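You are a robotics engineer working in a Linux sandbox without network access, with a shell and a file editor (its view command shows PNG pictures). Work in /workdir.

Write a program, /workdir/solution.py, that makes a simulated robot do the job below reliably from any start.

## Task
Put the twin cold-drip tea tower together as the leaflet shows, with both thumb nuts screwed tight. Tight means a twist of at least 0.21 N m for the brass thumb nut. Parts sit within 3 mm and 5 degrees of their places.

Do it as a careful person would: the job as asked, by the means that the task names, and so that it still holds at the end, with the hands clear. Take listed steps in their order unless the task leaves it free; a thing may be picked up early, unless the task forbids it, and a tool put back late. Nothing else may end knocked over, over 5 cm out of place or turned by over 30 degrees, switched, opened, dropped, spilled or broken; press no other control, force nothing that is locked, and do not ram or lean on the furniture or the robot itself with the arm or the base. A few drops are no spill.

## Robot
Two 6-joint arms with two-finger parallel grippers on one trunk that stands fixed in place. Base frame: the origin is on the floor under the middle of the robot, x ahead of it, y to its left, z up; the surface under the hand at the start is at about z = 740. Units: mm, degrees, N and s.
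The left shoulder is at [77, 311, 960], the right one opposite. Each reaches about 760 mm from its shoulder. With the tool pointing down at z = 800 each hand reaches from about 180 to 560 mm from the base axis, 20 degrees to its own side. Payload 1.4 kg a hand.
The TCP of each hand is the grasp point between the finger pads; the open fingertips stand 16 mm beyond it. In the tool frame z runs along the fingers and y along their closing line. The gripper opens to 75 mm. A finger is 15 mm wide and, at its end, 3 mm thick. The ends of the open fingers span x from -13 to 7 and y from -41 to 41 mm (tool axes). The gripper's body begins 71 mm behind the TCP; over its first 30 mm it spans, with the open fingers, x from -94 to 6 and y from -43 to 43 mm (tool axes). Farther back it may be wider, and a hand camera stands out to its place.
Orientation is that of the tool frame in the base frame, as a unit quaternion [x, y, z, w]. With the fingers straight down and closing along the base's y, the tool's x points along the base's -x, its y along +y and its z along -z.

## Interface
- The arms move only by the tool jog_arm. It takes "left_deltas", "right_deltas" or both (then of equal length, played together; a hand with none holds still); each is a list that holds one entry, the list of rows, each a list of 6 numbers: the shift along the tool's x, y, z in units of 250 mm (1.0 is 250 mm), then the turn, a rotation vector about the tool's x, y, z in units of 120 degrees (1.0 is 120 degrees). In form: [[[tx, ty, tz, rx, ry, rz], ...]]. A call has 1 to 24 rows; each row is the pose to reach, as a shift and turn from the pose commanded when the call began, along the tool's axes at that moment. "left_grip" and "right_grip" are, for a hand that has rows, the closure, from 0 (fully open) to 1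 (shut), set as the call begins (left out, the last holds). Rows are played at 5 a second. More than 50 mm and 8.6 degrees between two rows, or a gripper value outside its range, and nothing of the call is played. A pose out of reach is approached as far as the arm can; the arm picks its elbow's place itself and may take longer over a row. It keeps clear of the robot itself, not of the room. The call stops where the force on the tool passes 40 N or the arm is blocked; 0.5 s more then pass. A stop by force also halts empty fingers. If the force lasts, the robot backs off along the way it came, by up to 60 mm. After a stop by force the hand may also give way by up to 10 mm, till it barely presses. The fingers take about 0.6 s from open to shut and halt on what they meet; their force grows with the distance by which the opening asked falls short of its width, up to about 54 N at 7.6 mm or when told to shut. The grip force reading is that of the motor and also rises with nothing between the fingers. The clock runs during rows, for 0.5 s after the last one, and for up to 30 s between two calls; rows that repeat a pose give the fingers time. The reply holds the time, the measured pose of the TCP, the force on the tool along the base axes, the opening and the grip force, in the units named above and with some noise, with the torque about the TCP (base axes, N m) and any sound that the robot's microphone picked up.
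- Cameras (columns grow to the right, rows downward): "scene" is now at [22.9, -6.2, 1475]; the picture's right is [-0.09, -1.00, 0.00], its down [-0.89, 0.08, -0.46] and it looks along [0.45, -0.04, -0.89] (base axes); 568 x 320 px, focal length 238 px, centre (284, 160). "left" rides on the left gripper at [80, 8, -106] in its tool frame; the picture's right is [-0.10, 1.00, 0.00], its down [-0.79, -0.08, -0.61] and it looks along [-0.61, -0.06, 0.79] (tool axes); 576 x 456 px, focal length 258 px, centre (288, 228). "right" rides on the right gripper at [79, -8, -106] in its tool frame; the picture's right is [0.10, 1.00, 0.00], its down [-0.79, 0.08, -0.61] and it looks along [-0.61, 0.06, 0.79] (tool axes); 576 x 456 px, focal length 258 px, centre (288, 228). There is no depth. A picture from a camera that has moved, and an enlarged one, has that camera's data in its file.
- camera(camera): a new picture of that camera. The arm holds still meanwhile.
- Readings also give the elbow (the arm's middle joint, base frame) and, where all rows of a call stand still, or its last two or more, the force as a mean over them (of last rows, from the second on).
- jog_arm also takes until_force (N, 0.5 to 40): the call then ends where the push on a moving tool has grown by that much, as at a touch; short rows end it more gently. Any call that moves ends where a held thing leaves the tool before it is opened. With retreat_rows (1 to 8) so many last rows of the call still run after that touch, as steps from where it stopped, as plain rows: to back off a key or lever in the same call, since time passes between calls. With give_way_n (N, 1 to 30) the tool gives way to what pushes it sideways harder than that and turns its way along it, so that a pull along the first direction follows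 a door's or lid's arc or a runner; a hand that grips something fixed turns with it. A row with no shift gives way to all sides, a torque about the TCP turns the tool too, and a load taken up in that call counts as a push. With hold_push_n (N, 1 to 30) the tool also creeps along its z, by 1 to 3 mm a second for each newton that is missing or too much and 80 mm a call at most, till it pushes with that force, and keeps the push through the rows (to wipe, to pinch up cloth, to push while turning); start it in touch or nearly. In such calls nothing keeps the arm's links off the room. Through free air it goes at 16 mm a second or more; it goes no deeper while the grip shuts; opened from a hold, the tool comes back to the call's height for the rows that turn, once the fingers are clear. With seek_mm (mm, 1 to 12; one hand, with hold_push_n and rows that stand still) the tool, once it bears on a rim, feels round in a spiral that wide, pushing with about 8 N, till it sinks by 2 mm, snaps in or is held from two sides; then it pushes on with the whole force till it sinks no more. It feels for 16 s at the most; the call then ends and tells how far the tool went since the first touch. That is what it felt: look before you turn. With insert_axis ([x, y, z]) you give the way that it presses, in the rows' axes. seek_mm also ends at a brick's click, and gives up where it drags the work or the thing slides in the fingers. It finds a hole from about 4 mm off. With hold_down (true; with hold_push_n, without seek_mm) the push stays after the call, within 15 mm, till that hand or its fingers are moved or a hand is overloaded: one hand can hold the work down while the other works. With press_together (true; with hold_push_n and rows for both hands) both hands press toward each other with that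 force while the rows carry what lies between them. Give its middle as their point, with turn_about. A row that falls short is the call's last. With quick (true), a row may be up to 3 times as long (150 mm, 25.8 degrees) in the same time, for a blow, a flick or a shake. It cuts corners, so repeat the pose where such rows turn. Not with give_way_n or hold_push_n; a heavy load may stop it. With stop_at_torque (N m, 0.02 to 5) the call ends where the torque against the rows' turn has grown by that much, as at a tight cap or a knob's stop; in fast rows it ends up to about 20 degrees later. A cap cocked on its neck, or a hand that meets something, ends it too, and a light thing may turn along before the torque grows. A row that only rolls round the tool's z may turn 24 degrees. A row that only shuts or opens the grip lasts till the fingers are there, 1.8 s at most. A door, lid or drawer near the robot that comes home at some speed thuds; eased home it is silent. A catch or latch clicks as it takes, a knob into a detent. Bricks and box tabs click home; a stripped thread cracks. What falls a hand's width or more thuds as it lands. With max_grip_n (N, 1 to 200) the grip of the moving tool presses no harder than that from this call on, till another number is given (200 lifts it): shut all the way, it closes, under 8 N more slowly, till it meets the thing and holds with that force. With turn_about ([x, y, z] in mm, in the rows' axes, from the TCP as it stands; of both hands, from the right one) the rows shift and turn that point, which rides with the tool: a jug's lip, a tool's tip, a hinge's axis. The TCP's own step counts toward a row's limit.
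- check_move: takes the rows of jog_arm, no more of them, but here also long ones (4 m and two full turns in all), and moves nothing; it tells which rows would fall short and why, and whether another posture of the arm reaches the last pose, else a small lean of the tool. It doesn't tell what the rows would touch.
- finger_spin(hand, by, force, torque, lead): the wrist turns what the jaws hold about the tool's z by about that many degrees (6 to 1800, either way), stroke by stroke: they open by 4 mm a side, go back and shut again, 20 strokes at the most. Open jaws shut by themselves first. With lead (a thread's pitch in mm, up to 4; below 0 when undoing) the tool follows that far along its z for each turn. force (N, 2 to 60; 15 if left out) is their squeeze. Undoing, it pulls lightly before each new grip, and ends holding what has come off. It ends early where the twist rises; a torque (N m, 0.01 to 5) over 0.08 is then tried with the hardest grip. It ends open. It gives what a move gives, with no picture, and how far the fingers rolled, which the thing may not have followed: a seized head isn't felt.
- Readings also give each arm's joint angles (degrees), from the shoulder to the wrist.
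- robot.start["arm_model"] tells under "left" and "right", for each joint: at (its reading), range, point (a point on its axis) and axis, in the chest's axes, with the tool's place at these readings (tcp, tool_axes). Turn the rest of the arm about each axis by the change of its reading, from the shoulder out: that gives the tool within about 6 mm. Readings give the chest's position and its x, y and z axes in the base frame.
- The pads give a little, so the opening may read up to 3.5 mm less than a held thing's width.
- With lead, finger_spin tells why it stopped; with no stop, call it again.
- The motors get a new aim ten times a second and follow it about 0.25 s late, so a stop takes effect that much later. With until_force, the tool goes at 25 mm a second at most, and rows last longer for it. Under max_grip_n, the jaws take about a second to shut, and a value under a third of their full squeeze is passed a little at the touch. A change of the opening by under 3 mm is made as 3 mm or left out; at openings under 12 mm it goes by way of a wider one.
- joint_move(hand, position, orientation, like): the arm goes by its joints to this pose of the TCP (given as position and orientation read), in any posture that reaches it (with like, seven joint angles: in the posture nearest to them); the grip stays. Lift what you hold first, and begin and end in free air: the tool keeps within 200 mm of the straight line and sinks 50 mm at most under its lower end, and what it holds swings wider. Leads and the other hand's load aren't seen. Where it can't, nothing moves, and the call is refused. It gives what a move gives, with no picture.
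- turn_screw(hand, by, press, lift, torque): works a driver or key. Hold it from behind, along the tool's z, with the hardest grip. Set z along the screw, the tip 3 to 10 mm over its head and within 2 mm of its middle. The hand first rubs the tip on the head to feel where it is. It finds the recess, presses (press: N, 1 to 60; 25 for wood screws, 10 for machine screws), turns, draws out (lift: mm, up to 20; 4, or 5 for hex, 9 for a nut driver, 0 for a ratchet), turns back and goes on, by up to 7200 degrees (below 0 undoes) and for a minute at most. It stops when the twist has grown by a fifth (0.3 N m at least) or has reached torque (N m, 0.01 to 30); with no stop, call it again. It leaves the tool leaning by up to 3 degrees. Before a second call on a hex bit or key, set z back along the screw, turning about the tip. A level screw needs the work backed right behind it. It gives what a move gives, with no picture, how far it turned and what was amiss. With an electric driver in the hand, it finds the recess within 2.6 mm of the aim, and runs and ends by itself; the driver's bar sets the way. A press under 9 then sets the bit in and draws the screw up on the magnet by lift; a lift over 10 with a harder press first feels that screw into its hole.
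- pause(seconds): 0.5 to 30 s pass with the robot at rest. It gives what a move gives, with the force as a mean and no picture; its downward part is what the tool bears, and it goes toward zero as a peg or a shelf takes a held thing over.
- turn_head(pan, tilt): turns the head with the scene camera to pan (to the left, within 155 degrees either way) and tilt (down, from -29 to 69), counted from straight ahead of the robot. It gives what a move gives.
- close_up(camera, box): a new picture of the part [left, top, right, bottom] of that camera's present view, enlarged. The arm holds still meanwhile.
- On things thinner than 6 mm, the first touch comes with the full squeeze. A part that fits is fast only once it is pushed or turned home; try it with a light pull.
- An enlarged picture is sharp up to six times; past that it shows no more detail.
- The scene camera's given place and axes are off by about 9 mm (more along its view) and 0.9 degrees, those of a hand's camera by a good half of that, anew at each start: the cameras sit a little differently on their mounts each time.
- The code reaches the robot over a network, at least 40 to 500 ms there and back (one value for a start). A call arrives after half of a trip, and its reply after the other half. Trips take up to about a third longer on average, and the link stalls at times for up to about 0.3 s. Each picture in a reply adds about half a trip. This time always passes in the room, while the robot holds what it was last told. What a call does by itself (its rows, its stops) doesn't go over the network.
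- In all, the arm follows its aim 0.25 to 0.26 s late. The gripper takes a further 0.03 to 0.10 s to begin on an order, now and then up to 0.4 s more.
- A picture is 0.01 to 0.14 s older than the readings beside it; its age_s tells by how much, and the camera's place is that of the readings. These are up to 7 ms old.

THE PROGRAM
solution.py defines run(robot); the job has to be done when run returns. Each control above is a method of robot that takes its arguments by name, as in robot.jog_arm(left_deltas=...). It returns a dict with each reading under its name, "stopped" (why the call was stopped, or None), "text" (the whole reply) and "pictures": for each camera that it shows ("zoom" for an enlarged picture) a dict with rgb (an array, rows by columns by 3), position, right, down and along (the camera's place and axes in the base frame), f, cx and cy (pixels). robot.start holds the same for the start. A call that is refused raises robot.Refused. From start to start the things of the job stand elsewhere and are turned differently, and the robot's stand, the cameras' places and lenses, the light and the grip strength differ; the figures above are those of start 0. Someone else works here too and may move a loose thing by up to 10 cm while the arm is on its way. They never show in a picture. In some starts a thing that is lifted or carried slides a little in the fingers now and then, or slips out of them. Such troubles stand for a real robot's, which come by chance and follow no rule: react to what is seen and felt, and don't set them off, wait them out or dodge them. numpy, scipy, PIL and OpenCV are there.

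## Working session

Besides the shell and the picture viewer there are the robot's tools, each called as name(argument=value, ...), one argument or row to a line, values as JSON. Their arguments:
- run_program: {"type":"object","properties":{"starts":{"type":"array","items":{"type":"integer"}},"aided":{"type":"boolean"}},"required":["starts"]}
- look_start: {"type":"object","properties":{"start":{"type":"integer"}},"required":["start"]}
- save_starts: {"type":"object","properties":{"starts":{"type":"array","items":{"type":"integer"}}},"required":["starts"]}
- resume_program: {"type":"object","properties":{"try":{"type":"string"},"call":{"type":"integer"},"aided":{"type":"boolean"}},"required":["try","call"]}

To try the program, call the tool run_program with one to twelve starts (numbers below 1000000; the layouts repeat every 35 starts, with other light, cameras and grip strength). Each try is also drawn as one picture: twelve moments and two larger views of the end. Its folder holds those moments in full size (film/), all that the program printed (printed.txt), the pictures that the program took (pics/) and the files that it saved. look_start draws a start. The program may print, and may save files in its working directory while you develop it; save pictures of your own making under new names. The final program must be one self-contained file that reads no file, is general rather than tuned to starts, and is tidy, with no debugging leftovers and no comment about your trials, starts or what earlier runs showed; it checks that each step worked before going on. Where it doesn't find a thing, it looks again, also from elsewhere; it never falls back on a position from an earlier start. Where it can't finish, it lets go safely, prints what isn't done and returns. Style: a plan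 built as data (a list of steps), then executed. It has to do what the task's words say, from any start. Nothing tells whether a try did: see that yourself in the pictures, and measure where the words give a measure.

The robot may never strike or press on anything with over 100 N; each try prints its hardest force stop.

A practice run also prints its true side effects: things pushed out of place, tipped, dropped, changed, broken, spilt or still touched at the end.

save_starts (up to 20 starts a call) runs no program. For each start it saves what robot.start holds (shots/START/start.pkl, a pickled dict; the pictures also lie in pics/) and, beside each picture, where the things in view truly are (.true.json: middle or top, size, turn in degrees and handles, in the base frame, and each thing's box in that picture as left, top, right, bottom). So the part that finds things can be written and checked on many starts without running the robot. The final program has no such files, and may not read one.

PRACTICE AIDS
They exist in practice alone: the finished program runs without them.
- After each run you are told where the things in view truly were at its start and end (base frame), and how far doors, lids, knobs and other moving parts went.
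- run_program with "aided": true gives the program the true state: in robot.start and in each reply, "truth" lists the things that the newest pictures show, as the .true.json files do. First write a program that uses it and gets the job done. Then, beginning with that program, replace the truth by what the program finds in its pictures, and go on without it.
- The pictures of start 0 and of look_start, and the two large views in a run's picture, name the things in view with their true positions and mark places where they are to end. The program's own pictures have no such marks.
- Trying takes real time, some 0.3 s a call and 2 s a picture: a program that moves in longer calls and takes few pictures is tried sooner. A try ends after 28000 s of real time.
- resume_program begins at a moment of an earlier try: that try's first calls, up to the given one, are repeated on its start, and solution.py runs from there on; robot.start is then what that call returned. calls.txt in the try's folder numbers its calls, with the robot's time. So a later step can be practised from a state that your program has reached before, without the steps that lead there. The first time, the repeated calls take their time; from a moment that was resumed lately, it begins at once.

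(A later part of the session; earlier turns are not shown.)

```bash
cd /workdir && cat runs/015_start17/out.txt | cut -c1-200
```

```text
[0.9, 0.83, 0.88, 0.87, 0.89, 0.88, 0.9, 0.89, 0.84, 0.8, 0.84, 0.87, 0.83, 0.89, 0.91, 0.88, 0.86, 0.87, 0.88]
24
CK surveyed [#60 t102 real102]
STEP 0 Step(kind='spacer', x=-112.2, z=20, entry=264.0, host='base')
  #60 grasp left 12.52 [464.65 210.85 748.0] [0.0 0.0 86.0 128.75 53.33 -74.33]
  #64 confirm sp:0.80/170 | sp:0.00/0
  #68 at grasp [0.16 -0.96 -0.18 -0.04 -0.11 0.14]
  #69 shut [-0.29 -0.95 0.4 0.01 -0.11 0.24] 22.40
  #73 sight ba:0.00/8 sp:0.92/103 | ba:0.95/30 sp:0.86/39
  #73 doubt [1.15 1.13] grip change [0.38 0.59 0.23 -0.06 -0.63 0.1] base [0.25 0.52 0.0 0.0 0.0 -0.26]
  #77 sight ba:0.00/3 sp:0.90/104 | ba:0.97/27 sp:0.82/41
  #77 doubt [2.76 2.75] grip change [0.04 0.22 0.15 0.02 0.08 -0.03] base [0.15 -0.19 0.0 0.0 0.0 0.09]
  #77 misses [[-0.77 0.0 -3.11] [-0.25 0.01 -3.11]]
  #78 lower 234.00 232.73 [0.26 0.2 232.73 0.4 0.16 0.0] [1.8 -2.5 1.2]
  #79 lower 186.40 186.44 [0.53 -0.28 186.44 0.3 0.15 0.17] [3.1 -3.7 1.4]
  #80 lower 138.80 145.02 [0.05 -0.11 145.02 -0.01 0.62 -0.04] [-0.2 0.3 0.6]
  #81 lower 91.20 97.79 [0.21 -0.33 97.79 -0.09 0.71 0.07] [0.3 -0.3 0.3]
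  #82 lower 43.60 49.30 [0.27 -0.91 49.3 0.0 0.57 0.14] [1.0 0.3 0.5]
  #83 lower -4.00 1.91 [-0.53 -1.17 1.91 -0.01 0.59 0.14] [0.2 0.5 1.2]
  #88 seated ba:0.89/51 sp:0.79/160 | ba:0.90/87 sp:0.92/50
  #88 seated [0.38 0.66 0.21 0.12 -0.08 -0.0]
CK done 0 [#88 t176 real183]
STEP 1 Step(kind='spacer', x=112.2, z=20, entry=264.0, host='base')
  #88 grasp left 12.91 [464.09 270.85 748.0] [0.0 0.0 86.0 117.0 67.55 -67.55]
  #91 confirm sp:0.80/171 | sp:0.88/47
  #95 at grasp [0.09 -0.94 0.07 0.0 0.15 0.15]
  #96 shut [-1.47 -0.96 0.79 -0.06 -0.16 0.05] 22.80
  #100 sight ba:0.00/8 sp:0.89/106 | ba:0.93/32 sp:0.95/51
  #100 doubt [1.05 1.05] grip change [0.18 0.5 1.2 0.03 -0.6 -0.03] base [-0.13 0.73 0.0 0.0 0.0 0.36]
  #104 sight ba:0.00/2 sp:0.90/107 | ba:0.97/26 sp:0.91/52
  #104 doubt [2.76 2.76] grip change [-0.28 0.17 0.19 0.06 0.01 -0.1] base [0.23 -0.11 0.0 0.0 0.0 -0.05]
  #104 misses [[-0.51 -0.18 -1.16] [-0.37 -0.11 -1.16]]
  #105 lower 234.00 233.21 [0.05 -0.27 233.21 0.18 0.13 0.28] [2.1 -0.5 1.6]
  #106 lower 186.40 189.45 [-0.27 -0.88 189.45 -0.45 0.31 0.27] [1.8 0.1 1.7]
  #107 lower 138.80 144.20 [0.06 -1.54 144.21 -0.93 0.51 0.37] [0.0 0.0 0.4]
  #108 lower 91.20 95.97 [0.06 -1.55 95.97 -0.83 0.38 0.43] [0.3 1.2 0.9]
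  #109 lower 43.60 47.91 [-0.46 -1.65 47.91 -0.84 0.49 0.38] [0.1 0.4 1.4]
  #110 lower -4.00 1.73 [-0.95 -2.33 1.73 -0.88 0.51 0.38] [0.1 0.7 -0.8]
  #115 seated ba:0.91/138 sp:0.86/158 | ba:0.92/238 sp:0.91/93
  #115 seated [-0.12 -0.06 0.45 0.09 -0.02 0.0]
CK done 1 [#115 t227 real249]
STEP 2 Step(kind='flask', x=-45.0, z=17, entry=20, host='base')
  #115 grasp left 30.32 [306.28 -121.39 739.98] [1.11 0.64 73.53 154.77 41.47 -56.33]
  #118 confirm fl:0.78/194 | fl:0.66/16
  #123 at grasp [-0.45 1.16 -0.02 -0.05 -0.0 -0.06]
  #124 shut [-9.13 0.62 0.47 -0.2 -1.75 0.0] 40.60
  #128 sight ba:0.91/97 fl:0.73/216 | ba:0.88/241 fl:0.82/39
  #128 doubt [0.29 0.33] grip change [-1.94 0.48 0.74 0.03 2.61 0.01] base [-0.29 0.25 0.0 0.0 0.0 0.01]
  #134 sight ba:0.83/101 fl:0.78/209 | ba:0.88/223 fl:0.79/31
  #134 doubt [0.29 0.32] grip change [-0.26 0.22 1.56 0.03 1.52 -0.02] base [-0.13 0.08 0.0 0.0 0.0 -0.02]
  #134 misses [[-0.26 1.77 -0.37] [0.73 0.59 -0.39]]
  #141 sight ba:0.82/99 fl:0.79/209 | ba:0.88/223 fl:0.75/30
  #141 doubt [0.28 0.31] grip change [0.04 0.05 -0.03 -0.02 0.14 0.03] base [-0.14 -0.14 0.0 0.0 0.0 -0.01]
  #141 misses [[0.46 0.97 -1.1] [0.57 0.8 -1.1]]
  #142 lower -5 -1.46 [-0.8 -2.62 -1.46 -0.41 0.11 0.03] [0.8 -0.2 1.0]
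  #147 seated ba:0.88/92 fl:0.86/202 | ba:0.89/204 fl:0.82/62
  #147 seated [-0.91 -1.21 -1.29 -0.11 0.4 0.0]
CK done 2 [#147 t284 real314]
STEP 3 Step(kind='flask', x=45.0, z=17, entry=20, host='base')
  #147 grasp left 23.35 [591.63 -11.93 740.07] [0.0 1.29 73.53 104.09 104.09 -37.89]
  #150 confirm fl:0.76/223 | fl:0.76/36
  #153 at grasp [-1.65 1.17 -1.5 -0.21 -0.09 -0.03]
  #154 shut [-7.93 2.61 -0.6 0.08 -0.97 -0.33] 40.60
  #158 sight ba:0.88/36 fl:0.76/219 | ba:0.86/171 fl:0.91/21
  #158 doubt [0.37 0.42] grip change [0.72 0.87 1.86 -0.16 1.26 0.18] base [-0.78 1.5 0.0 0.0 0.0 -0.04]
  #163 sight ba:0.88/41 fl:0.72/218 | ba:0.88/168 fl:0.78/16
  #163 doubt [0.46 0.49] grip change [-1.0 0.11 -0.34 -0.02 -0.43 0.02] base [0.19 -0.54 0.0 0.0 0.0 0.05]
  #163 misses [[1.21 0.33 2.11] [0.94 0.37 2.11]]
  #171 sight ba:0.85/39 fl:0.70/216 | ba:0.85/168 fl:0.80/17
  #171 doubt [0.46 0.5] grip change [-0.09 0.2 0.07 0.33 0.25 -0.29] base [-0.19 0.07 0.0 0.0 0.0 -0.03]
  #171 misses [[0.2 1.39 -0.01] [0.35 1.79 -0.01]]
  #174 sight ba:0.83/40 fl:0.68/217 | ba:0.87/169 fl:0.83/14
  #174 doubt [0.46 0.5] grip change [0.1 -0.25 0.08 0.21 0.16 -0.2] base [0.01 -0.16 0.0 0.0 0.0 0.04]
  #174 misses [[-0.1 -0.6 -0.5] [-0.15 -0.27 -0.5]]
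  #175 lower -5 -1.23 [-1.77 -0.58 -1.23 -0.39 0.53 -0.02] [-0.7 0.7 2.3]
  #180 seated ba:0.24/26 fl:0.86/202 | ba:0.88/159 fl:0.00/1
  #180 seated [-0.79 -0.3 -0.43 -0.51 -0.06 -0.0]
CK done 3 [#180 t336 real368]
STEP 4 Step(kind='shelf', x=0, z=120, entry=264.0, host='base')
  #180 grasp left 18.51 [368.47 350.33 750.07] [-75.54 0.0 13.01 -164.44 0.0 73.21]
  #184 confirm sh:0.80/104 | sh:0.87/185
  #188 at grasp [-2.85 0.24 -1.49 -0.0 -0.38 0.03]
  #189 shut [-3.58 0.27 -0.52 0.1 -0.87 -0.21] 55.30
  #193 sight ba:0.00/0 sh:0.91/141 | ba:0.93/89 sh:0.80/116
  #193 doubt [1.08 1.29 0.83] grip change [-0.52 0.02 -0.9 0.32 0.0 0.3] base [0.35 -0.03 0.0 0.0 0.0 -0.33]
  #201 sight ba:0.00/0 sh:0.89/145 | ba:0.92/90 sh:0.82/122
  #201 doubt [0.95 1.06 0.68] grip change [0.3 0.38 0.56 0.03 -0.14 -0.07] base [0.03 0.09 0.0 0.0 0.0 0.24]
  #201 misses [[0.23 -0.34 -1.17] [-0.4 -0.37 -1.88] [-0.07 -0.52 -1.18]]
  #202 lower 134.00 134.84 [-0.12 -0.0 134.63 -0.1 0.11 0.17] [3.0 -1.3 -0.3]
  #203 lower 88.00 92.65 [0.18 -1.07 92.08 -0.57 0.29 0.3] [1.2 -0.8 -0.6]
  #204 lower 42.00 51.71 [-0.97 -0.98 50.79 -0.96 0.47 0.21] [-1.1 1.0 -0.3]
  #205 lower 42.00 44.42 [0.28 -0.71 44.22 -0.54 0.1 0.37] [-0.4 0.5 -1.1]
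  #206 lower -4.00 4.93 [-0.63 -0.89 4.36 -0.72 0.29 0.36] [-0.5 0.5 -0.4]
  #207 lower -4.00 1.30 [-0.83 -0.93 0.52 -0.68 0.4 0.26] [-1.6 1.1 -1.9]
  #212 seated ba:0.89/51 sh:0.76/100 | ba:0.87/159 sh:0.80/194
  #212 seated [-0.55 0.1 0.73 -0.01 0.25 -0.11]
CK done 4 [#212 t408 real449]
```

```bash
cd /workdir && ls -la src dev && wc -l src/* && cat build.py
```

```text
dev:
total 228
drwxr-xr-x 3 agent agent  4096 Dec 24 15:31 .
drwxr-xr-x 8 agent agent  4096 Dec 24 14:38 ..
drwxr-xr-x 2 agent agent  4096 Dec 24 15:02 __pycache__
-rw-r--r-- 1 agent agent  1763 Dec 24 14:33 align.py
-rw-r--r-- 1 agent agent   773 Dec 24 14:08 data.py
-rw-r--r-- 1 agent agent  2302 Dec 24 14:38 dims.py
-rw-r--r-- 1 agent agent  2062 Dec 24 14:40 dims1.py
-rw-r--r-- 1 agent agent  3280 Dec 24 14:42 dims2.py
-rw-r--r-- 1 agent agent   878 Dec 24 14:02 e1.py
-rw-r--r-- 1 agent agent  1651 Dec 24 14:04 e2.py
-rw-r--r-- 1 agent agent  3117 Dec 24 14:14 e3.py
-rw-r--r-- 1 agent agent   886 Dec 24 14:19 e4.py
-rw-r--r-- 1 agent agent  1320 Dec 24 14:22 e5.py
-rw-r--r-- 1 agent agent  1098 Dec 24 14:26 e6.py
-rw-r--r-- 1 agent agent  2430 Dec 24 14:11 fit1.py
-rw-r--r-- 1 agent agent  2105 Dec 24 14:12 fit2.py
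-rw-r--r-- 1 agent agent  1682 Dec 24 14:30 fit3.py
-rw-r--r-- 1 agent agent  1592 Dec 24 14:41 fit4.py
-rw-r--r-- 1 agent agent  2065 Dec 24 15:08 g1.py
-rw-r--r-- 1 agent agent  3915 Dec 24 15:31 harness.py
-rw-r--r-- 1 agent agent  2164 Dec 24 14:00 kin.py
-rw-r--r-- 1 agent agent  1373 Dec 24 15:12 lag.py
-rw-r--r-- 1 agent agent  2633 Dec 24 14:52 maps.py
-rw-r--r-- 1 agent agent   617 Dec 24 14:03 mont.py
-rw-r--r-- 1 agent agent  2206 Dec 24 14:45 r6.py
-rw-r--r-- 1 agent agent  2714 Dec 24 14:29 rect.py
-rw-r--r-- 1 agent agent    38 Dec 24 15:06 resume.txt
-rw-r--r-- 1 agent agent  2327 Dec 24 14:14 rig0.py
-rw-r--r-- 1 agent agent  4209 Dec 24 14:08 sfm.py
-rw-r--r-- 1 agent agent 74067 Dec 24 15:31 sol.py
-rw-r--r-- 1 agent agent  1567 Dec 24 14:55 t_find.py
-rw-r--r-- 1 agent agent  1787 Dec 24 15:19 t_plan.py
-rw-r--r-- 1 agent agent   563 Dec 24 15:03 t_vp.py
-rw-r--r-- 1 agent agent  1415 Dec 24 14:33 viz.py
-rw-r--r-- 1 agent agent   298 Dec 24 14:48 x1.py
-rw-r--r-- 1 agent agent  1229 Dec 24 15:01 x2.py
-rw-r--r-- 1 agent agent  1538 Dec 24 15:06 x3.py
-rw-r--r-- 1 agent agent  1019 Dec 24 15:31 x4.py

src:
total 104
drwxr-xr-x 2 agent agent  4096 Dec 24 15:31 .
drwxr-xr-x 8 agent agent  4096 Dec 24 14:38 ..
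-rw-r--r-- 1 agent agent  2821 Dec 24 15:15 10_geometry.py
-rw-r--r-- 1 agent agent  8541 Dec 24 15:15 20_shapes.py
-rw-r--r-- 1 agent agent 12576 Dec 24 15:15 30_fitting.py
-rw-r--r-- 1 agent agent  4957 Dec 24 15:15 40_arm.py
-rw-r--r-- 1 agent agent 20123 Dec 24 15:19 50_rig.py
-rw-r--r-- 1 agent agent  7671 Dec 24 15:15 60_survey.py
-rw-r--r-- 1 agent agent  2168 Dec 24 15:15 65_calibration.py
-rw-r--r-- 1 agent agent  5872 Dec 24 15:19 70_grasps.py
-rw-r--r-- 1 agent agent  8292 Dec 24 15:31 80_skills.py
-rw-r--r-- 1 agent agent  1046 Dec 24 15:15 90_plan.py
   97 src/10_geometry.py
  202 src/20_shapes.py
  246 src/30_fitting.py
  101 src/40_arm.py
  369 src/50_rig.py
  136 src/60_survey.py
   48 src/65_calibration.py
  111 src/70_grasps.py
  189 src/80_skills.py
   29 src/90_plan.py
 1528 total
import glob,sys
src=''.join(open(f).read() for f in sorted(glob.glob('/workdir/src/*.py')))
open('/workdir/dev/sol.py','w').write(src)
if len(sys.argv)>1:
    extra=''.join('\n\n'+open(f).read() for f in sys.argv[1:] if f!='final')
    open('/workdir/solution.py','w').write(src+extra)
```

```bash
cd /workdir && cat src/10_geometry.py src/20_shapes.py
```

```text
"""Builds the twin cold-drip tea tower.

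The program calibrates its cameras and arms against the things on the table, then works through
PLAN. Every part is found by fitting its outline to pictures, fetched along collision-checked
paths, seated while the cameras watch it, and checked before the next step begins.
Lengths are in mm; poses are 4 x 4 matrices in the base frame.
"""
import functools
import itertools
from typing import NamedTuple

import cv2
import numpy as np
from scipy.sparse.csgraph import dijkstra
from scipy.spatial import ConvexHull
from scipy.spatial.transform import Rotation

# ---------------------------------------------------------------------------- poses

DEG = np.pi / 180
UP = np.array([0.0, 0.0, 1.0])
TABLE = 740.0


def pose(turn=np.eye(3), at=(0, 0, 0)):
    matrix = np.zeros(np.broadcast_shapes(np.shape(turn)[:-2], np.shape(at)[:-1]) + (4, 4))
    matrix[..., :3, :3], matrix[..., :3, 3], matrix[..., 3, 3] = turn, at, 1
    return matrix


def shift(x, y, z):
    return pose(at=(x, y, z))


def rotation(vector):
    return cv2.Rodrigues(np.asarray(vector, float))[0]


def spin(axis, angle):
    matrix, a, b = np.zeros(np.shape(angle) + (4, 4)), (axis + 1) % 3, (axis + 2) % 3
    matrix[..., axis, axis] = matrix[..., 3, 3] = 1
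    matrix[..., a, a] = matrix[..., b, b] = np.cos(angle)
    matrix[..., b, a], matrix[..., a, b] = np.sin(angle), -np.sin(angle)
    return matrix


def inverse(T):
    back = np.swapaxes(T[..., :3, :3], -1, -2)
    return pose(back, -(back @ T[..., :3, 3:])[..., 0])


def nudge(twist):
    return pose(rotation(twist[3:]), twist[:3])


def twist_of(T):
    return np.r_[T[:3, 3], Rotation.from_matrix(T[:3, :3]).as_rotvec()]


def apply(T, points):
    return np.asarray(points, float) @ np.swapaxes(T[..., :3, :3], -1, -2) + (T[:3, 3] if T.ndim == 2 else T[..., None, :3, 3])


def moved(T, offset):
    return pose(T[..., :3, :3], T[..., :3, 3] + offset)


def blend(A, B, share):
    turn = twist_of(inverse(A) @ B)[3:] * share
    return pose(A[:3, :3] @ rotation(turn), A[:3, 3] + (B[:3, 3] - A[:3, 3]) * share)


def unit(v):
    return v / np.maximum(np.linalg.norm(v, axis=-1, keepdims=True), 1e-9)


def angle_between(a, b):
    return np.arccos(np.clip(unit(a) @ unit(b), -1, 1))


def turn_onto(a, b):
    """The shortest rotation that takes direction a to direction b."""
    return rotation(unit(np.cross(a, b)) * angle_between(a, b))


def heading(T):
    return np.arctan2(T[1, 0], T[0, 0])


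def skew(v):
    return np.array([[0, -v[2], v[1]], [v[2], 0, -v[0]], [-v[1], v[0], 0]])


def spread(shifts, turns):
    """Standard deviations of a pose (mm, degrees) as a matrix that maps unit noise to a twist."""
    sigma = np.r_[np.broadcast_to(shifts, 3), np.broadcast_to(turns, 3) * DEG]
    return np.diag(sigma)[:, sigma > 0]


# ---------------------------------------------------------------------------- shapes

FACES = 14


def padded(planes):
    return np.vstack([planes, np.repeat(planes[-1:], FACES - len(planes), 0)])


class Shape:
    """Visible edges (circles, sides of cones, straight lines) and convex solids of a rigid thing."""

    def __init__(self):
        self.rings, self.walls, self.lines = np.zeros((0, 4)), np.zeros((0, 6)), np.zeros((0, 2, 3))
        self.planes, self.corners = np.zeros((0, FACES, 4)), []

    def ring(self, radius, z, at=(0, 0)):
        self.rings = np.vstack([self.rings, [*at, z, radius]])
        return self

    def line(self, a, b):
        self.lines = np.vstack([self.lines, [[a, b]]])
        return self

    def solid(self, planes, corners):
        self.planes = np.vstack([self.planes, [padded(planes)]])
        self.corners.append(np.array(corners, float))
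        return self

    def lathe(self, outline, rings=(), at=(0, 0)):
        """A turned body; outline and rings are (radius, height) pairs."""
        around = np.arange(12) * np.pi / 6
        c, s = np.cos(around), np.sin(around)
        for (r0, z0), (r1, z1) in zip(outline, outline[1:]):
            if z1 > z0:
                self.walls = np.vstack([self.walls, [*at, z0, r0, z1, r1]])
                slope = (r1 - r0) / (z1 - z0)
                sides = np.c_[c, s, -slope + 0 * c, slope * z0 - 0.98 * r0 - c * at[0] - s * at[1]]
                corners = [np.c_[at[0] + r * c, at[1] + r * s, z + 0 * c] for r, z in ((r0, z0), (r1, z1))]
                self.solid(np.vstack([sides / np.hypot(1, slope), [[0, 0, -1, z0], [0, 0, 1, -z1]]]), np.vstack(corners))
        for radius, z in rings:
            self.ring(radius, z, at)
        return self

    def hull(self, corners):
        return self.solid(np.unique(ConvexHull(corners).equations.round(4), axis=0), corners)

    def box(self, xs, ys, zs, edges=True):
        corners = np.array(list(itertools.product(xs, ys, zs)), float)
        for a, b in itertools.combinations(corners, 2):
            if edges and (a != b).sum() == 1:
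                self.line(a, b)
        return self.hull(corners)

    @functools.cache
    def centre(self):
        corners = np.vstack(self.corners)
        return (corners.min(0) + corners.max(0)) / 2

    @functools.cache
    def core(self):
        """Points well inside the bulkiest solid."""
        corners = max(self.corners, key=lambda c: ConvexHull(c).volume)
        shares = np.random.default_rng(0).dirichlet(np.full(len(corners), 2 / len(corners)), 30)
        return 0.9 * shares @ corners + 0.1 * corners.mean(0)

    @functools.cache
    def skin(self, step):
        """Points about a step apart on the surface."""
        points = list(self.corners)
        for corners in self.corners:
            for triangle in corners[ConvexHull(corners).simplices]:
                n = int(2 * np.linalg.norm(np.ptp(triangle, axis=0)) / step) + 1
                i, j = np.tril_indices(n + 1)
                points.append(np.c_[n - i, j, i - j] @ triangle / n)
        points = np.vstack(points)
        free, kept = np.ones(len(points), bool), []
        while free.any():
            kept.append(points[free.argmax()])
            free &= np.linalg.norm(points - kept[-1], axis=1) > 0.8 * step
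        return np.array(kept)

    def planes_at(self, T):
        return self.planes @ inverse(T)

    def contour(self, eye, step):
        """Points about a step apart on the edges as seen from eye, their tangents and edge numbers."""
        points, tangents = [], []
        segments = list(self.lines)
        for x, y, z0, r0, z1, r1 in self.walls:
            radius_at_eye = r0 + (r1 - r0) * (eye[2] - z0) / (z1 - z0)
            cosine = radius_at_eye / max(np.hypot(eye[0] - x, eye[1] - y), 1e-6)
            if abs(cosine) < 0.97:
                for a in np.arctan2(eye[1] - y, eye[0] - x) + np.arccos(cosine) * np.array([-1, 1]):
                    segments.append(np.array([[x + r * np.cos(a), y + r * np.sin(a), z] for r, z in ((r0, z0), (r1, z1))]))
        for a, b in segments:
            count = int(min(np.linalg.norm(b - a) / step, 40))
            points.append(a + (b - a) * ((np.arange(count) + 1) / (count + 1))[:, None])
            tangents.append(np.tile(unit(b - a), (count, 1)))
        for x, y, z, radius in self.rings:
            a = np.linspace(0, 2 * np.pi, int(np.clip(2 * np.pi * radius / step, 8, 48)), endpoint=False)
            points.append(np.c_[x + radius * np.cos(a), y + radius * np.sin(a), z + 0 * a])
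            tangents.append(np.c_[-np.sin(a), np.cos(a), 0 * a])
        edges = np.repeat(np.arange(len(points)), [len(p) for p in points])
        return np.vstack(points), np.vstack(tangents), edges


def hidden(points, eye, planes):
    """Which points lie behind one of the convex solids, seen from eye."""
    if not len(planes) or not len(points):
        return np.zeros(len(points), bool)
    at_eye = (planes[..., :3] @ eye + planes[..., 3]).astype(np.float32)
    at_point = (planes[..., :3] @ points.T + planes[..., 3:]).astype(np.float32)
    near = ~((at_eye > 0) & (at_point.min(2) > 0)).any(1)
    at_eye, at_point = at_eye[near][..., None], at_point[near]
    rise = at_eye - at_point
    crossing = -at_point / np.where(np.abs(rise) < 1e-6, 1e-6, rise)
    enters = np.where(rise <= -1e-6, crossing, 0).max(1)
    leaves = np.where(rise > -1e-6, crossing, 1).min(1)
    return (np.maximum(enters, 0) < np.minimum(leaves, 1)).any(0)


def grown(planes, margin):
    return planes - np.array([0, 0, 0, margin])


ROD_X, SEAT_X, SLAB, ROD_TOP = 112.2, 45.0, 20.0, 264.0
SIDES = (-1, 1)


def base_shape():
    shape = Shape().box((-135, 135), (-55, 55), (0, SLAB))
    for side in SIDES:
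        shape.lathe([(3.9, SLAB), (3.9, ROD_TOP - 2), (3.1, ROD_TOP)], [(3.0, ROD_TOP)], (side * ROD_X, 0))
        shape.ring(25.6, SLAB, (side * SEAT_X, 0))
    return shape


def shelf_shape():
    shape = Shape().box((-130, 130), (-28, 28), (0, 12))
    for side, z in itertools.product(SIDES, (0, 12)):
        shape.ring(4.2, z, (side * ROD_X, 0)).ring(11.15, z, (side * SEAT_X, 0))
    return shape


def vessel_shape(radius, height, wall):
    outline = [(7.6, 0), (10.5, 5), (10.5, 22), (radius, 22), (radius, height)]
    return Shape().lathe(outline, [(7.6, 0), (radius, 22), (radius, height), (radius - wall, height)])


def leaflet_shape():
    corners = [(-212, 2, 3), (212, 2, 3), (212, 155, 265), (-212, 155, 265)]
    shape = Shape().hull(np.array(corners + [(-212, 175, 0), (212, 175, 0)], float))
    for k in range(4):
        shape.line(corners[k - 1], corners[k])
    return shape


SHAPES = {
    "base": base_shape(),
    "shelf": shelf_shape(),
    "spacer": Shape().lathe([(11.92, 0), (11.92, 100)], [(11.92, 0), (11.92, 100), (5.9, 0), (5.9, 100)]),
    "flask": Shape().lathe([(25.2, 0), (29, 9), (29, 50), (20, 70), (21, 79)], [(25.2, 0), (21, 79), (17.9, 79)]),
    "chamber": vessel_shape(23, 72, 3),
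    "tank": vessel_shape(28, 92, 2),
    "filter": Shape().lathe([(18.5, 1.4), (18.5, 5), (2, 5), (2, 52), (6.45, 52), (6.45, 66.5), (5, 68)],
                            [(18.5, 1.4), (18.5, 5), (6.45, 52), (5, 68)]),
    "lid": Shape().lathe([(24.5, 0), (24.5, 6.5), (28.5, 6.5), (28.5, 19)], [(28.5, 6.5), (28.5, 19), (5.4, 19)]),
    "nut": Shape().lathe([(14.7, 0), (14.7, 16)], [(14.7, 0), (14.7, 16), (4.1, 0), (4.1, 16)]),
    "needle": Shape().lathe([(2, 0), (2, 77), (8.8, 77), (8.8, 93), (7.3, 95)], [(8.8, 77), (7.3, 95)]),
    "caddy": Shape().box((-125, 125), (-25, 85), (0, 8)).box((-125, 125), (35, 85), (8, 80)),
    "rack": Shape().box((-148, 148), (-35, 35), (0, 28)),
    "leaflet": leaflet_shape(),
}
# The things that are not round, and the headings in degrees at which they are looked for.
BULKY = {"base": (0, 180), "shelf": (0, 180), "rack": (0, 180), "caddy": (-180, 0), "leaflet": (-130, -50)}


class Thing:
    """Something at a pose. Once it belongs to the tower, its seat is its proper pose on the base."""

    def __init__(self, shape, T, kind=None):
        self.shape, self.T, self.kind, self.seat = shape, T, kind, None

    def planes(self):
        return self.shape.planes_at(self.T)

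    def corners(self):
        return apply(self.T, np.vstack(self.shape.corners))

    def centre(self):
        return apply(self.T, self.shape.centre())


def standing(T):
    return T[2, 2] > np.cos(12 * DEG)


def planes_of(things):
    return np.vstack([np.zeros((0, FACES, 4))] + [thing.planes() for thing in things])
```

```bash
cd /workdir && cat src/30_fitting.py src/40_arm.py
```

```text
# ---------------------------------------------------------------------------- fitting outlines to pictures

class View:
    """A picture with its lens, and the solids of the robot that hide things in it."""

    def __init__(self, rgb, f, centre, blockers=np.zeros((0, FACES, 4))):
        self.rgb, self.f, self.centre, self.blockers = rgb, f, np.array(centre) - 0.5, blockers
        self.size = np.array(rgb.shape[1::-1])
        self.forget()
        self.grain = max(0.35, np.median(np.linalg.norm(np.diff(self.smooth()[::3], axis=1), axis=2)))

    def forget(self):
        self._smooth, self._lines = None, {}

    def smooth(self):
        if self._smooth is None:
            self._smooth = cv2.GaussianBlur(self.rgb.astype(np.float32), (0, 0), 0.6)
        return self._smooth

    def line_field(self, blur):
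        """Direction of the edge at each pixel as a doubled angle, with a length that tends to 1 on clear edges."""
        if 0 not in self._lines:
            image = cv2.GaussianBlur(self.smooth(), (0, 0), 0.6)
            gx, gy = (cv2.Sobel(image, -1, *d, scale=1 / 8) for d in ((1, 0), (0, 1)))
            xx, yy, xy = (np.einsum("ijk,ijk->ij", a, b) for a, b in ((gx, gx), (gy, gy), (gx, gy)))
            self._lines[0] = np.dstack([xx - yy, 2 * xy]) / (xx + yy + np.float32(1.2 * self.grain) ** 2)[..., None]
        if blur not in self._lines:
            self._lines[blur] = cv2.GaussianBlur(self._lines[0], (0, 0), blur) * np.float32(np.hypot(1, blur / 1.5))
        return self._lines[blur]

    def project(self, local):
        return local[..., :2] / np.maximum(local[..., 2:], 1) * self.f + self.centre

    def inside(self, pixels, border=3):
        return ((pixels >= border) & (pixels <= self.size - 1 - border)).all(-1)

    def visible(self, camera, local, solids):
        """Which points, given in the camera's frame, are in the picture with nothing before them."""
        keep = self.inside(self.project(local)) & (local[:, 2] > 30)
        keep[keep] = ~hidden(local[keep], np.zeros(3), np.vstack([solids @ camera, self.blockers]))
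        return keep

    def outline(self, camera, shape, T, others, spacing=5):
        """The visible points of a shape's edges, their normals in the picture, their edge numbers, and pixels per mm."""
        relative = inverse(camera) @ T
        scale = self.f / np.linalg.norm(apply(relative, shape.centre()))
        points, tangents, edges = shape.contour(inverse(relative)[:3, 3], spacing / scale)
        local = apply(relative, points)
        along = self.project(apply(relative, points + 0.1 * tangents)) - self.project(local)
        keep = self.visible(camera, local, grown(np.vstack([shape.planes_at(T), others]), -0.6))
        keep &= np.linalg.norm(along, axis=1) * np.abs(local[:, 2]) > 0.015 * self.f
        return points[keep], unit(along[keep])[:, ::-1] * (1, -1), edges[keep], scale

    def tints(self, pixels):
        """Logarithms of red and of blue over green."""
        x, y = np.moveaxis(np.clip(pixels + 0.5, 0, self.size - 1).astype(np.int32), -1, 0)
        logs = np.log(self.smooth()[y, x] + 4)
        return logs[..., ::2] - logs[..., 1:2]

    def table_tint(self, pixels):
        tints = self.tints(pixels)
        return np.median(tints[np.abs(tints - np.median(tints, 0)).max(1) < 0.3], 0)

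    def match(self, pixels, normals, blur=0):
        """How well edges run through the pixels; the last axes are samples and coordinates."""
        field = self.line_field(blur).reshape(-1, 2)
        x = np.clip(pixels[..., 0] + 0.5, 0, self.size[0] - 1).astype(np.int32)
        y = np.clip(pixels[..., 1] + 0.5, 0, self.size[1] - 1).astype(np.int32)
        doubled = np.c_[normals[:, 0] ** 2 - normals[:, 1] ** 2, 2 * normals[:, 0] * normals[:, 1]].astype(np.float32)
        found = np.take(field, y * self.size[0] + x, axis=0)
        return found.reshape(*found.shape[:-2], -1) @ doubled.ravel() / len(normals)

    def edge_offsets(self, pixels, normals, reach):
        """Distance along each normal to the nearest clear edge, and how clear that edge is (0 to 1)."""
        steps = np.arange(-np.ceil(reach) - 1.5, np.ceil(reach) + 1.6, 0.5)
        along = np.c_[-normals[:, 1], normals[:, 0]]
        grid = pixels[:, None] + steps[:, None] * normals[:, None]
        colours = sum(cv2.remap(self.smooth(), (grid + k * along[:, None]).astype(np.float32), None,
                                cv2.INTER_LINEAR, borderMode=cv2.BORDER_REPLICATE) for k in (-2, -1, 0, 1, 2)) / 5
        slope = np.linalg.norm(colours[:, 3:] - colours[:, :-3], axis=2) / 1.5
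        slope = (slope[:, 1:] + slope[:, :-1]) / 2
        steps = steps[2:-2]
        left, middle, right = slope[:, :-2], slope[:, 1:-1], slope[:, 2:]
        clear = middle ** 2 / (middle ** 2 + (2 * self.grain) ** 2)
        merit = np.where((middle >= left) & (middle > right),
                         clear * middle ** 0.3 * np.exp(-0.5 * (steps[1:-1] / (0.6 * reach)) ** 2), 0)
        best = np.arange(len(pixels)), merit.argmax(1)
        bend = np.minimum(left[best] - 2 * middle[best] + right[best], -1e-6)
        offsets = steps[1:-1][best[1]] + np.clip(0.25 * (left[best] - right[best]) / bend, -0.25, 0.25)
        return offsets, np.where(merit[best] > 0, clear[best], 0)


class Node:
    """A pose: its parent's, then a fixed step, then a twist made of the unknowns in columns."""

    def __init__(self, parent, step, columns=None, basis=None):
        self.parent, self.step, self.columns, self.basis = parent, step, columns, basis


def under(parent, node):
    """The same chain of steps and unknowns, hung from another node."""
    return parent if node is None else Node(under(parent, node.parent), node.step, node.columns, node.basis)


class Sighting:
    """One shape in one picture, and what its edges say about the pose between them."""

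    def __init__(self, view, camera, node, shape, others, slack):
        self.view, self.camera, self.node, self.shape, self.others, self.slack = view, camera, node, shape, others, slack
        self.points, self.quality, self.count, self.used = None, 0.0, 0, False


class Adjustment:
    """Least-squares estimate of linked poses from outlines in pictures. All unknowns have unit priors."""

    def __init__(self):
        self.x, self.sightings, self.cache = np.zeros(0), [], {}
        self.random = np.random.default_rng(0)

    def unknowns(self, count):
        self.x, self.cache = np.r_[self.x, np.zeros(count)], {}
        return np.arange(len(self.x) - count, len(self.x))

    def node(self, step, basis=None, parent=None):
        return Node(parent, step, None if basis is None else self.unknowns(basis.shape[1]), basis)

    def evaluate(self, node):
        """The node's pose, and the derivative of its twist about the base origin by the unknowns."""
        if node is None:
            return np.eye(4), np.zeros((6, len(self.x)))
        if node not in self.cache:
            T, slope = self.evaluate(node.parent)
            T = T @ node.step
            if node.basis is not None:
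                before, T, slope = T[:3, :3], T @ nudge(node.basis @ self.x[node.columns]), slope.copy()
                turns = (before + T[:3, :3]) / 2 @ node.basis[3:]
                slope[:, node.columns] += np.vstack([before @ node.basis[:3] + skew(T[:3, 3]) @ turns, turns])
            self.cache[node] = T, slope
        return self.cache[node]

    def pose(self, node):
        return self.evaluate(node)[0]

    def relative_slope(self, s):
        return self.evaluate(s.node)[1] - self.evaluate(s.camera)[1]

    def project(self, s):
        """Pixels of the sighting's points and their derivatives by a twist about the base origin."""
        camera, world = self.pose(s.camera), apply(self.pose(s.node), s.points)
        local = apply(inverse(camera), world)
        depth = np.maximum(local[:, 2:], 1)
        by_point = np.stack([camera[:3, k] - camera[:3, 2] * local[:, k:k + 1] / depth for k in (0, 1)], 1)
        by_point *= (s.view.f / depth)[..., None]
        return s.view.project(local), np.concatenate([by_point, np.cross(world[:, None], by_point)], 2)

    def sample(self, s):
        s.points, s.normals, s.edges, s.scale = s.view.outline(self.pose(s.camera), s.shape, self.pose(s.node), s.others)
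        s.count = len(s.points)
        return s.count >= 12

    def measure(self, s, reach):
        s.used = self.sample(s)
        s.quality = 0.0
        if s.used:
            pixels = self.project(s)[0]
            offsets, s.clear = s.view.edge_offsets(pixels, s.normals, reach)
            s.targets = pixels + offsets[:, None] * s.normals
            s.tolerance = np.hypot(0.35 * reach, s.slack * s.scale)
            s.quality = np.mean(s.clear * np.exp(-0.5 * offsets ** 2 / (0.8 ** 2 + (2 * s.slack * s.scale) ** 2)))

    def normal_equations(self):
        matrix, vector = np.eye(len(self.x)), -self.x
        for s in self.sightings:
            if s.used:
                pixels, slopes = self.project(s)
                misses, rows = ((s.targets - pixels) * s.normals).sum(1), np.einsum("ij,ijk->ik", s.normals, slopes)
                trust = s.clear ** 2 / (1 + (misses / s.tolerance) ** 2) ** 2
                shared = (0.2 ** 2 + (s.slack * s.scale) ** 2) * np.bincount(s.edges, trust)[s.edges]
                weighted = rows.T * (trust / (0.4 ** 2 + shared))
                relative = self.relative_slope(s)
                matrix += relative.T @ (weighted @ rows) @ relative
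                vector = vector + relative.T @ (weighted @ misses)
        return matrix, vector

    def solve(self, rounds=2):
        for _ in range(rounds):
            self.x, self.cache = self.x + np.linalg.solve(*self.normal_equations()), {}

    def covariance(self):
        return np.linalg.inv(self.normal_equations()[0])

    def doubt(self, node, point=(0, 0, 0), against=None):
        """Standard deviation in mm of a point on the node along its worst direction."""
        T, slope = self.evaluate(node)
        slope = slope - self.evaluate(against)[1]
        rows = slope[:3] - skew(apply(T, point)) @ slope[3:]
        return np.sqrt(np.linalg.eigvalsh(rows @ self.covariance() @ rows.T)[-1])

    def search(self, s, again=True):
        """Moves the estimate to where the outline best meets the edges, within what is not yet known."""
        if not self.sample(s):
            return
        covariance, relative = self.covariance(), self.relative_slope(s)
        pick = slice(None, None, max(1, s.count // 120))
        pixels, slopes = (a[pick] for a in self.project(s))
        flat = slopes.reshape(-1, 6)
        metric = np.linalg.cholesky(flat.T @ flat / len(pixels) + 1e-9 * np.eye(6)).T @ relative
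        variances, axes = np.linalg.eigh(metric @ covariance @ metric.T)
        sigmas = np.sqrt(np.maximum(variances, 1e-9))
        if sigmas[-1] < 0.6:
            return
        modes = covariance @ metric.T @ axes / sigmas
        shifts = (flat @ relative @ modes).astype(np.float32)
        trials = self.random.normal(size=(int(np.clip(40 * sigmas[-1] * sigmas[-2], 150, 2500)), 6)) * 1.3
        trials[0] = 0
        for blur in [b for b in (5, 2.5, 1.2) if b < 0.5 * sigmas[-1]] + [0, 0, 0]:
            places = pixels.astype(np.float32) + (trials.astype(np.float32) @ shifts.T).reshape(len(trials), -1, 2)
            best = trials[np.argsort(0.004 * (trials ** 2).sum(1) - s.view.match(places, s.normals[pick], blur))[:12]]
            scatter = np.minimum(0.7, max(0.5, 0.6 * blur) / sigmas)
            trials = np.vstack([best, np.repeat(best, 25, 0) + self.random.normal(size=(300, 6)) * scatter])
        self.x, self.cache = self.x + modes @ best[0], {}
        if again and np.linalg.norm(best[0] * sigmas) > 12:
            self.search(s, False)

    def see(self, view, camera, node, shape, others=np.zeros((0, FACES, 4)), slack=0.15, least=0.3):
        """Adds a sighting and updates the estimate; takes it back if the outline is not in the picture."""
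        s = Sighting(view, camera, node, shape, others, slack)
        before = self.x.copy()
        self.search(s)
        self.sightings.append(s)
        for reach in (3, 2):
            self.measure(s, reach)
            self.solve()
        self.measure(s, 2)
        if s.quality < least:
            self.sightings.pop()
            s.used, self.x, self.cache = False, before, {}
        return s

    def polish(self, rounds=2):
        for _ in range(rounds):
            for s in self.sightings:
                self.measure(s, 2)
            self.solve()


# ---------------------------------------------------------------------------- the arms

LIMITS = np.array([[-148, -88, 24, -88, 6, -118], [173, 118, 175, 88, 174, 118]]) * DEG
AXES = (2, 1, 1, 1, 2, 0)
STRAIGHT = np.array([0, 0, 90, 0, 90, 0]) * DEG
FLANGE = shift(166.3, 0, -44) @ spin(1, 90 * DEG)
MASSES = np.array([0, 1.47, 0.98, 0.47, 0.4, 0.7])
MASS_CENTRES = np.array([(0, 0, 0), (0, 0, 132), (122, 0, 54), (55, 0, 0), (35, 0, 0), (80, 0, 0)])
FLEX = np.array([0, 0.04, 0.08, 0.2, 0.5, 0]) * DEG
SLOP = np.array([0, 0.05, 0, 0.08, 0.05, 0]) * DEG
PLAY = np.array([0.115, 0, 0, 0, 0, 0]) * DEG


class Linkage:
    """Kinematics of one arm as its motors count, and the calibrated way from there to the true pose."""

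    def __init__(self, side):
        self.links = pose(at=[(60, 300 * side, 960), (20, 0, 0), (0, 0, 264), (245, 0, 60), (74, 0, 0), (0, 0, 0)])
        self.side, self.signs = side, np.array([-side, 1, 1, 1, side, -side])
        self.trunk, self.offsets, self.flex = np.eye(4), np.zeros(6), FLEX.copy()

    def steps(self, q):
        angles = (q - STRAIGHT) * self.signs
        return [self.links[j] @ spin(AXES[j], angles[..., j]) for j in range(6)]

    def frames(self, q):
        """Poses of the six links and the tool."""
        return np.stack(list(itertools.accumulate(self.steps(q) + [FLANGE], np.matmul)), -3)

    def forward(self, q):
        return self.frames(q)[..., 6, :, :]

    def backward(self, T):
        """Joint angles for tool poses; not a number where a pose is out of reach."""
        wrist = (T @ inverse(FLANGE))
        x, y, z = np.moveaxis(wrist[..., :3, 3] - self.links[0, :3, 3], -1, 0)
        azimuth = np.arctan2(y, x)
        M = spin(2, -azimuth) @ wrist
        pitch = np.arctan2(-M[..., 2, 0], M[..., 0, 0])
        yaw, roll = np.arcsin(np.clip(M[..., 1, 0], -1, 1)), np.arctan2(-M[..., 1, 2], M[..., 1, 1])
        out, up = np.hypot(x, y) - 20 - 74 * np.cos(pitch), z + 74 * np.sin(pitch)
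        upper, fore, span = 264, np.hypot(245, 60), np.hypot(out, up)
        with np.errstate(invalid="ignore", divide="ignore"):
            shoulder = np.arctan2(out, up) - np.arccos((upper ** 2 + span ** 2 - fore ** 2) / (2 * upper * span))
            elbow = np.pi + np.arctan2(60, 245) - np.arccos((upper ** 2 + fore ** 2 - span ** 2) / (2 * upper * fore))
        return np.stack([-self.side * azimuth, shoulder, elbow, pitch - shoulder - elbow + np.pi / 2,
                         np.pi / 2 + self.side * yaw, -self.side * roll], -1)

    def weight_torques(self, q):
        frames = self.frames(q)[..., :6, :3, :]
        centres = (frames @ np.c_[MASS_CENTRES, np.ones(6)][..., None])[..., 0]
        beyond = np.triu(np.ones((6, 6))) * MASSES
        levers = beyond @ centres - beyond.sum(1)[:, None] * frames[..., 3]
        axes = (frames[..., :3] @ np.eye(3)[list(AXES)][..., None])[..., 0] * self.signs[:, None]
        return (axes * np.cross(levers, -9.81e-3 * UP)).sum(-1)

    def true_angles(self, q, drift=0):
        torques = self.weight_torques(q)
        return q + self.offsets + self.flex * torques + SLOP * np.tanh(torques / 0.05) - PLAY * drift

    def true_frames(self, q, drift=0):
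        return self.trunk @ self.frames(self.true_angles(q, drift))

    def angles_for(self, T):
        """The motor angles that bring the tool truly to these poses."""
        wanted = self.backward(inverse(self.trunk) @ T)
        return 2 * wanted - self.offsets - self.true_angles(wanted - self.offsets)


def leeway(q):
    """Degrees to the nearest joint limit."""
    return np.nan_to_num(np.minimum(q - LIMITS[0], LIMITS[1] - q).min(-1) / DEG, nan=-99)


def finger_shape(side):
    """A finger in the tool frame with the gripper shut. Sections are (z, least x, most x, thickness)."""
    sections = [(16, -9, 6, 3), (-10, -24, 5, 7), (-36, -53, 5, 16), (-54, -94, 5, 25), (-68, -94, 5, 25)]
    shape = Shape()
    for pair in zip(sections, sections[1:]):
        shape.hull(np.array([(x, side * y, z) for z, x0, x1, thick in pair for x in (x0, x1) for y in (0, thick)], float))
    return shape


def hand_shape(side):
    """The gripper's body and motor, the camera's stalk and the camera."""
    shape = Shape().box((-94, 6), (-43, 43), (-90, -68)).box((-92, -16), (-29, 29), (-165, -90))
    shape.box((-16, 72), (-12, 12), (-130, -118))
    return shape.hull(np.array([(x, side * y, z) for x, z in ((80, -104), (99, -124), (84, -138), (64, -118)) for y in (-12, 22)], float))


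LINK_SHAPES = {
    1: Shape().box((-40, 40), (-45, 45), (-30, 300)),
    2: Shape().box((-35, 270), (-42, 42), (20, 98)),
    3: Shape().box((-30, 105), (-35, 35), (-35, 75)),
    4: Shape().box((-35, 40), (-32, 32), (-32, 32)),
}
DECK = Thing(Shape().box((-200, 166), (-402, 402), (850, 892)), np.eye(4))
POSTS = Thing(Shape().box((-40, 40), (-40, 40), (890, 1440)).box((10, 110), (250, 350), (890, 1000))
              .box((10, 110), (-350, -250), (890, 1000)), np.eye(4))
```

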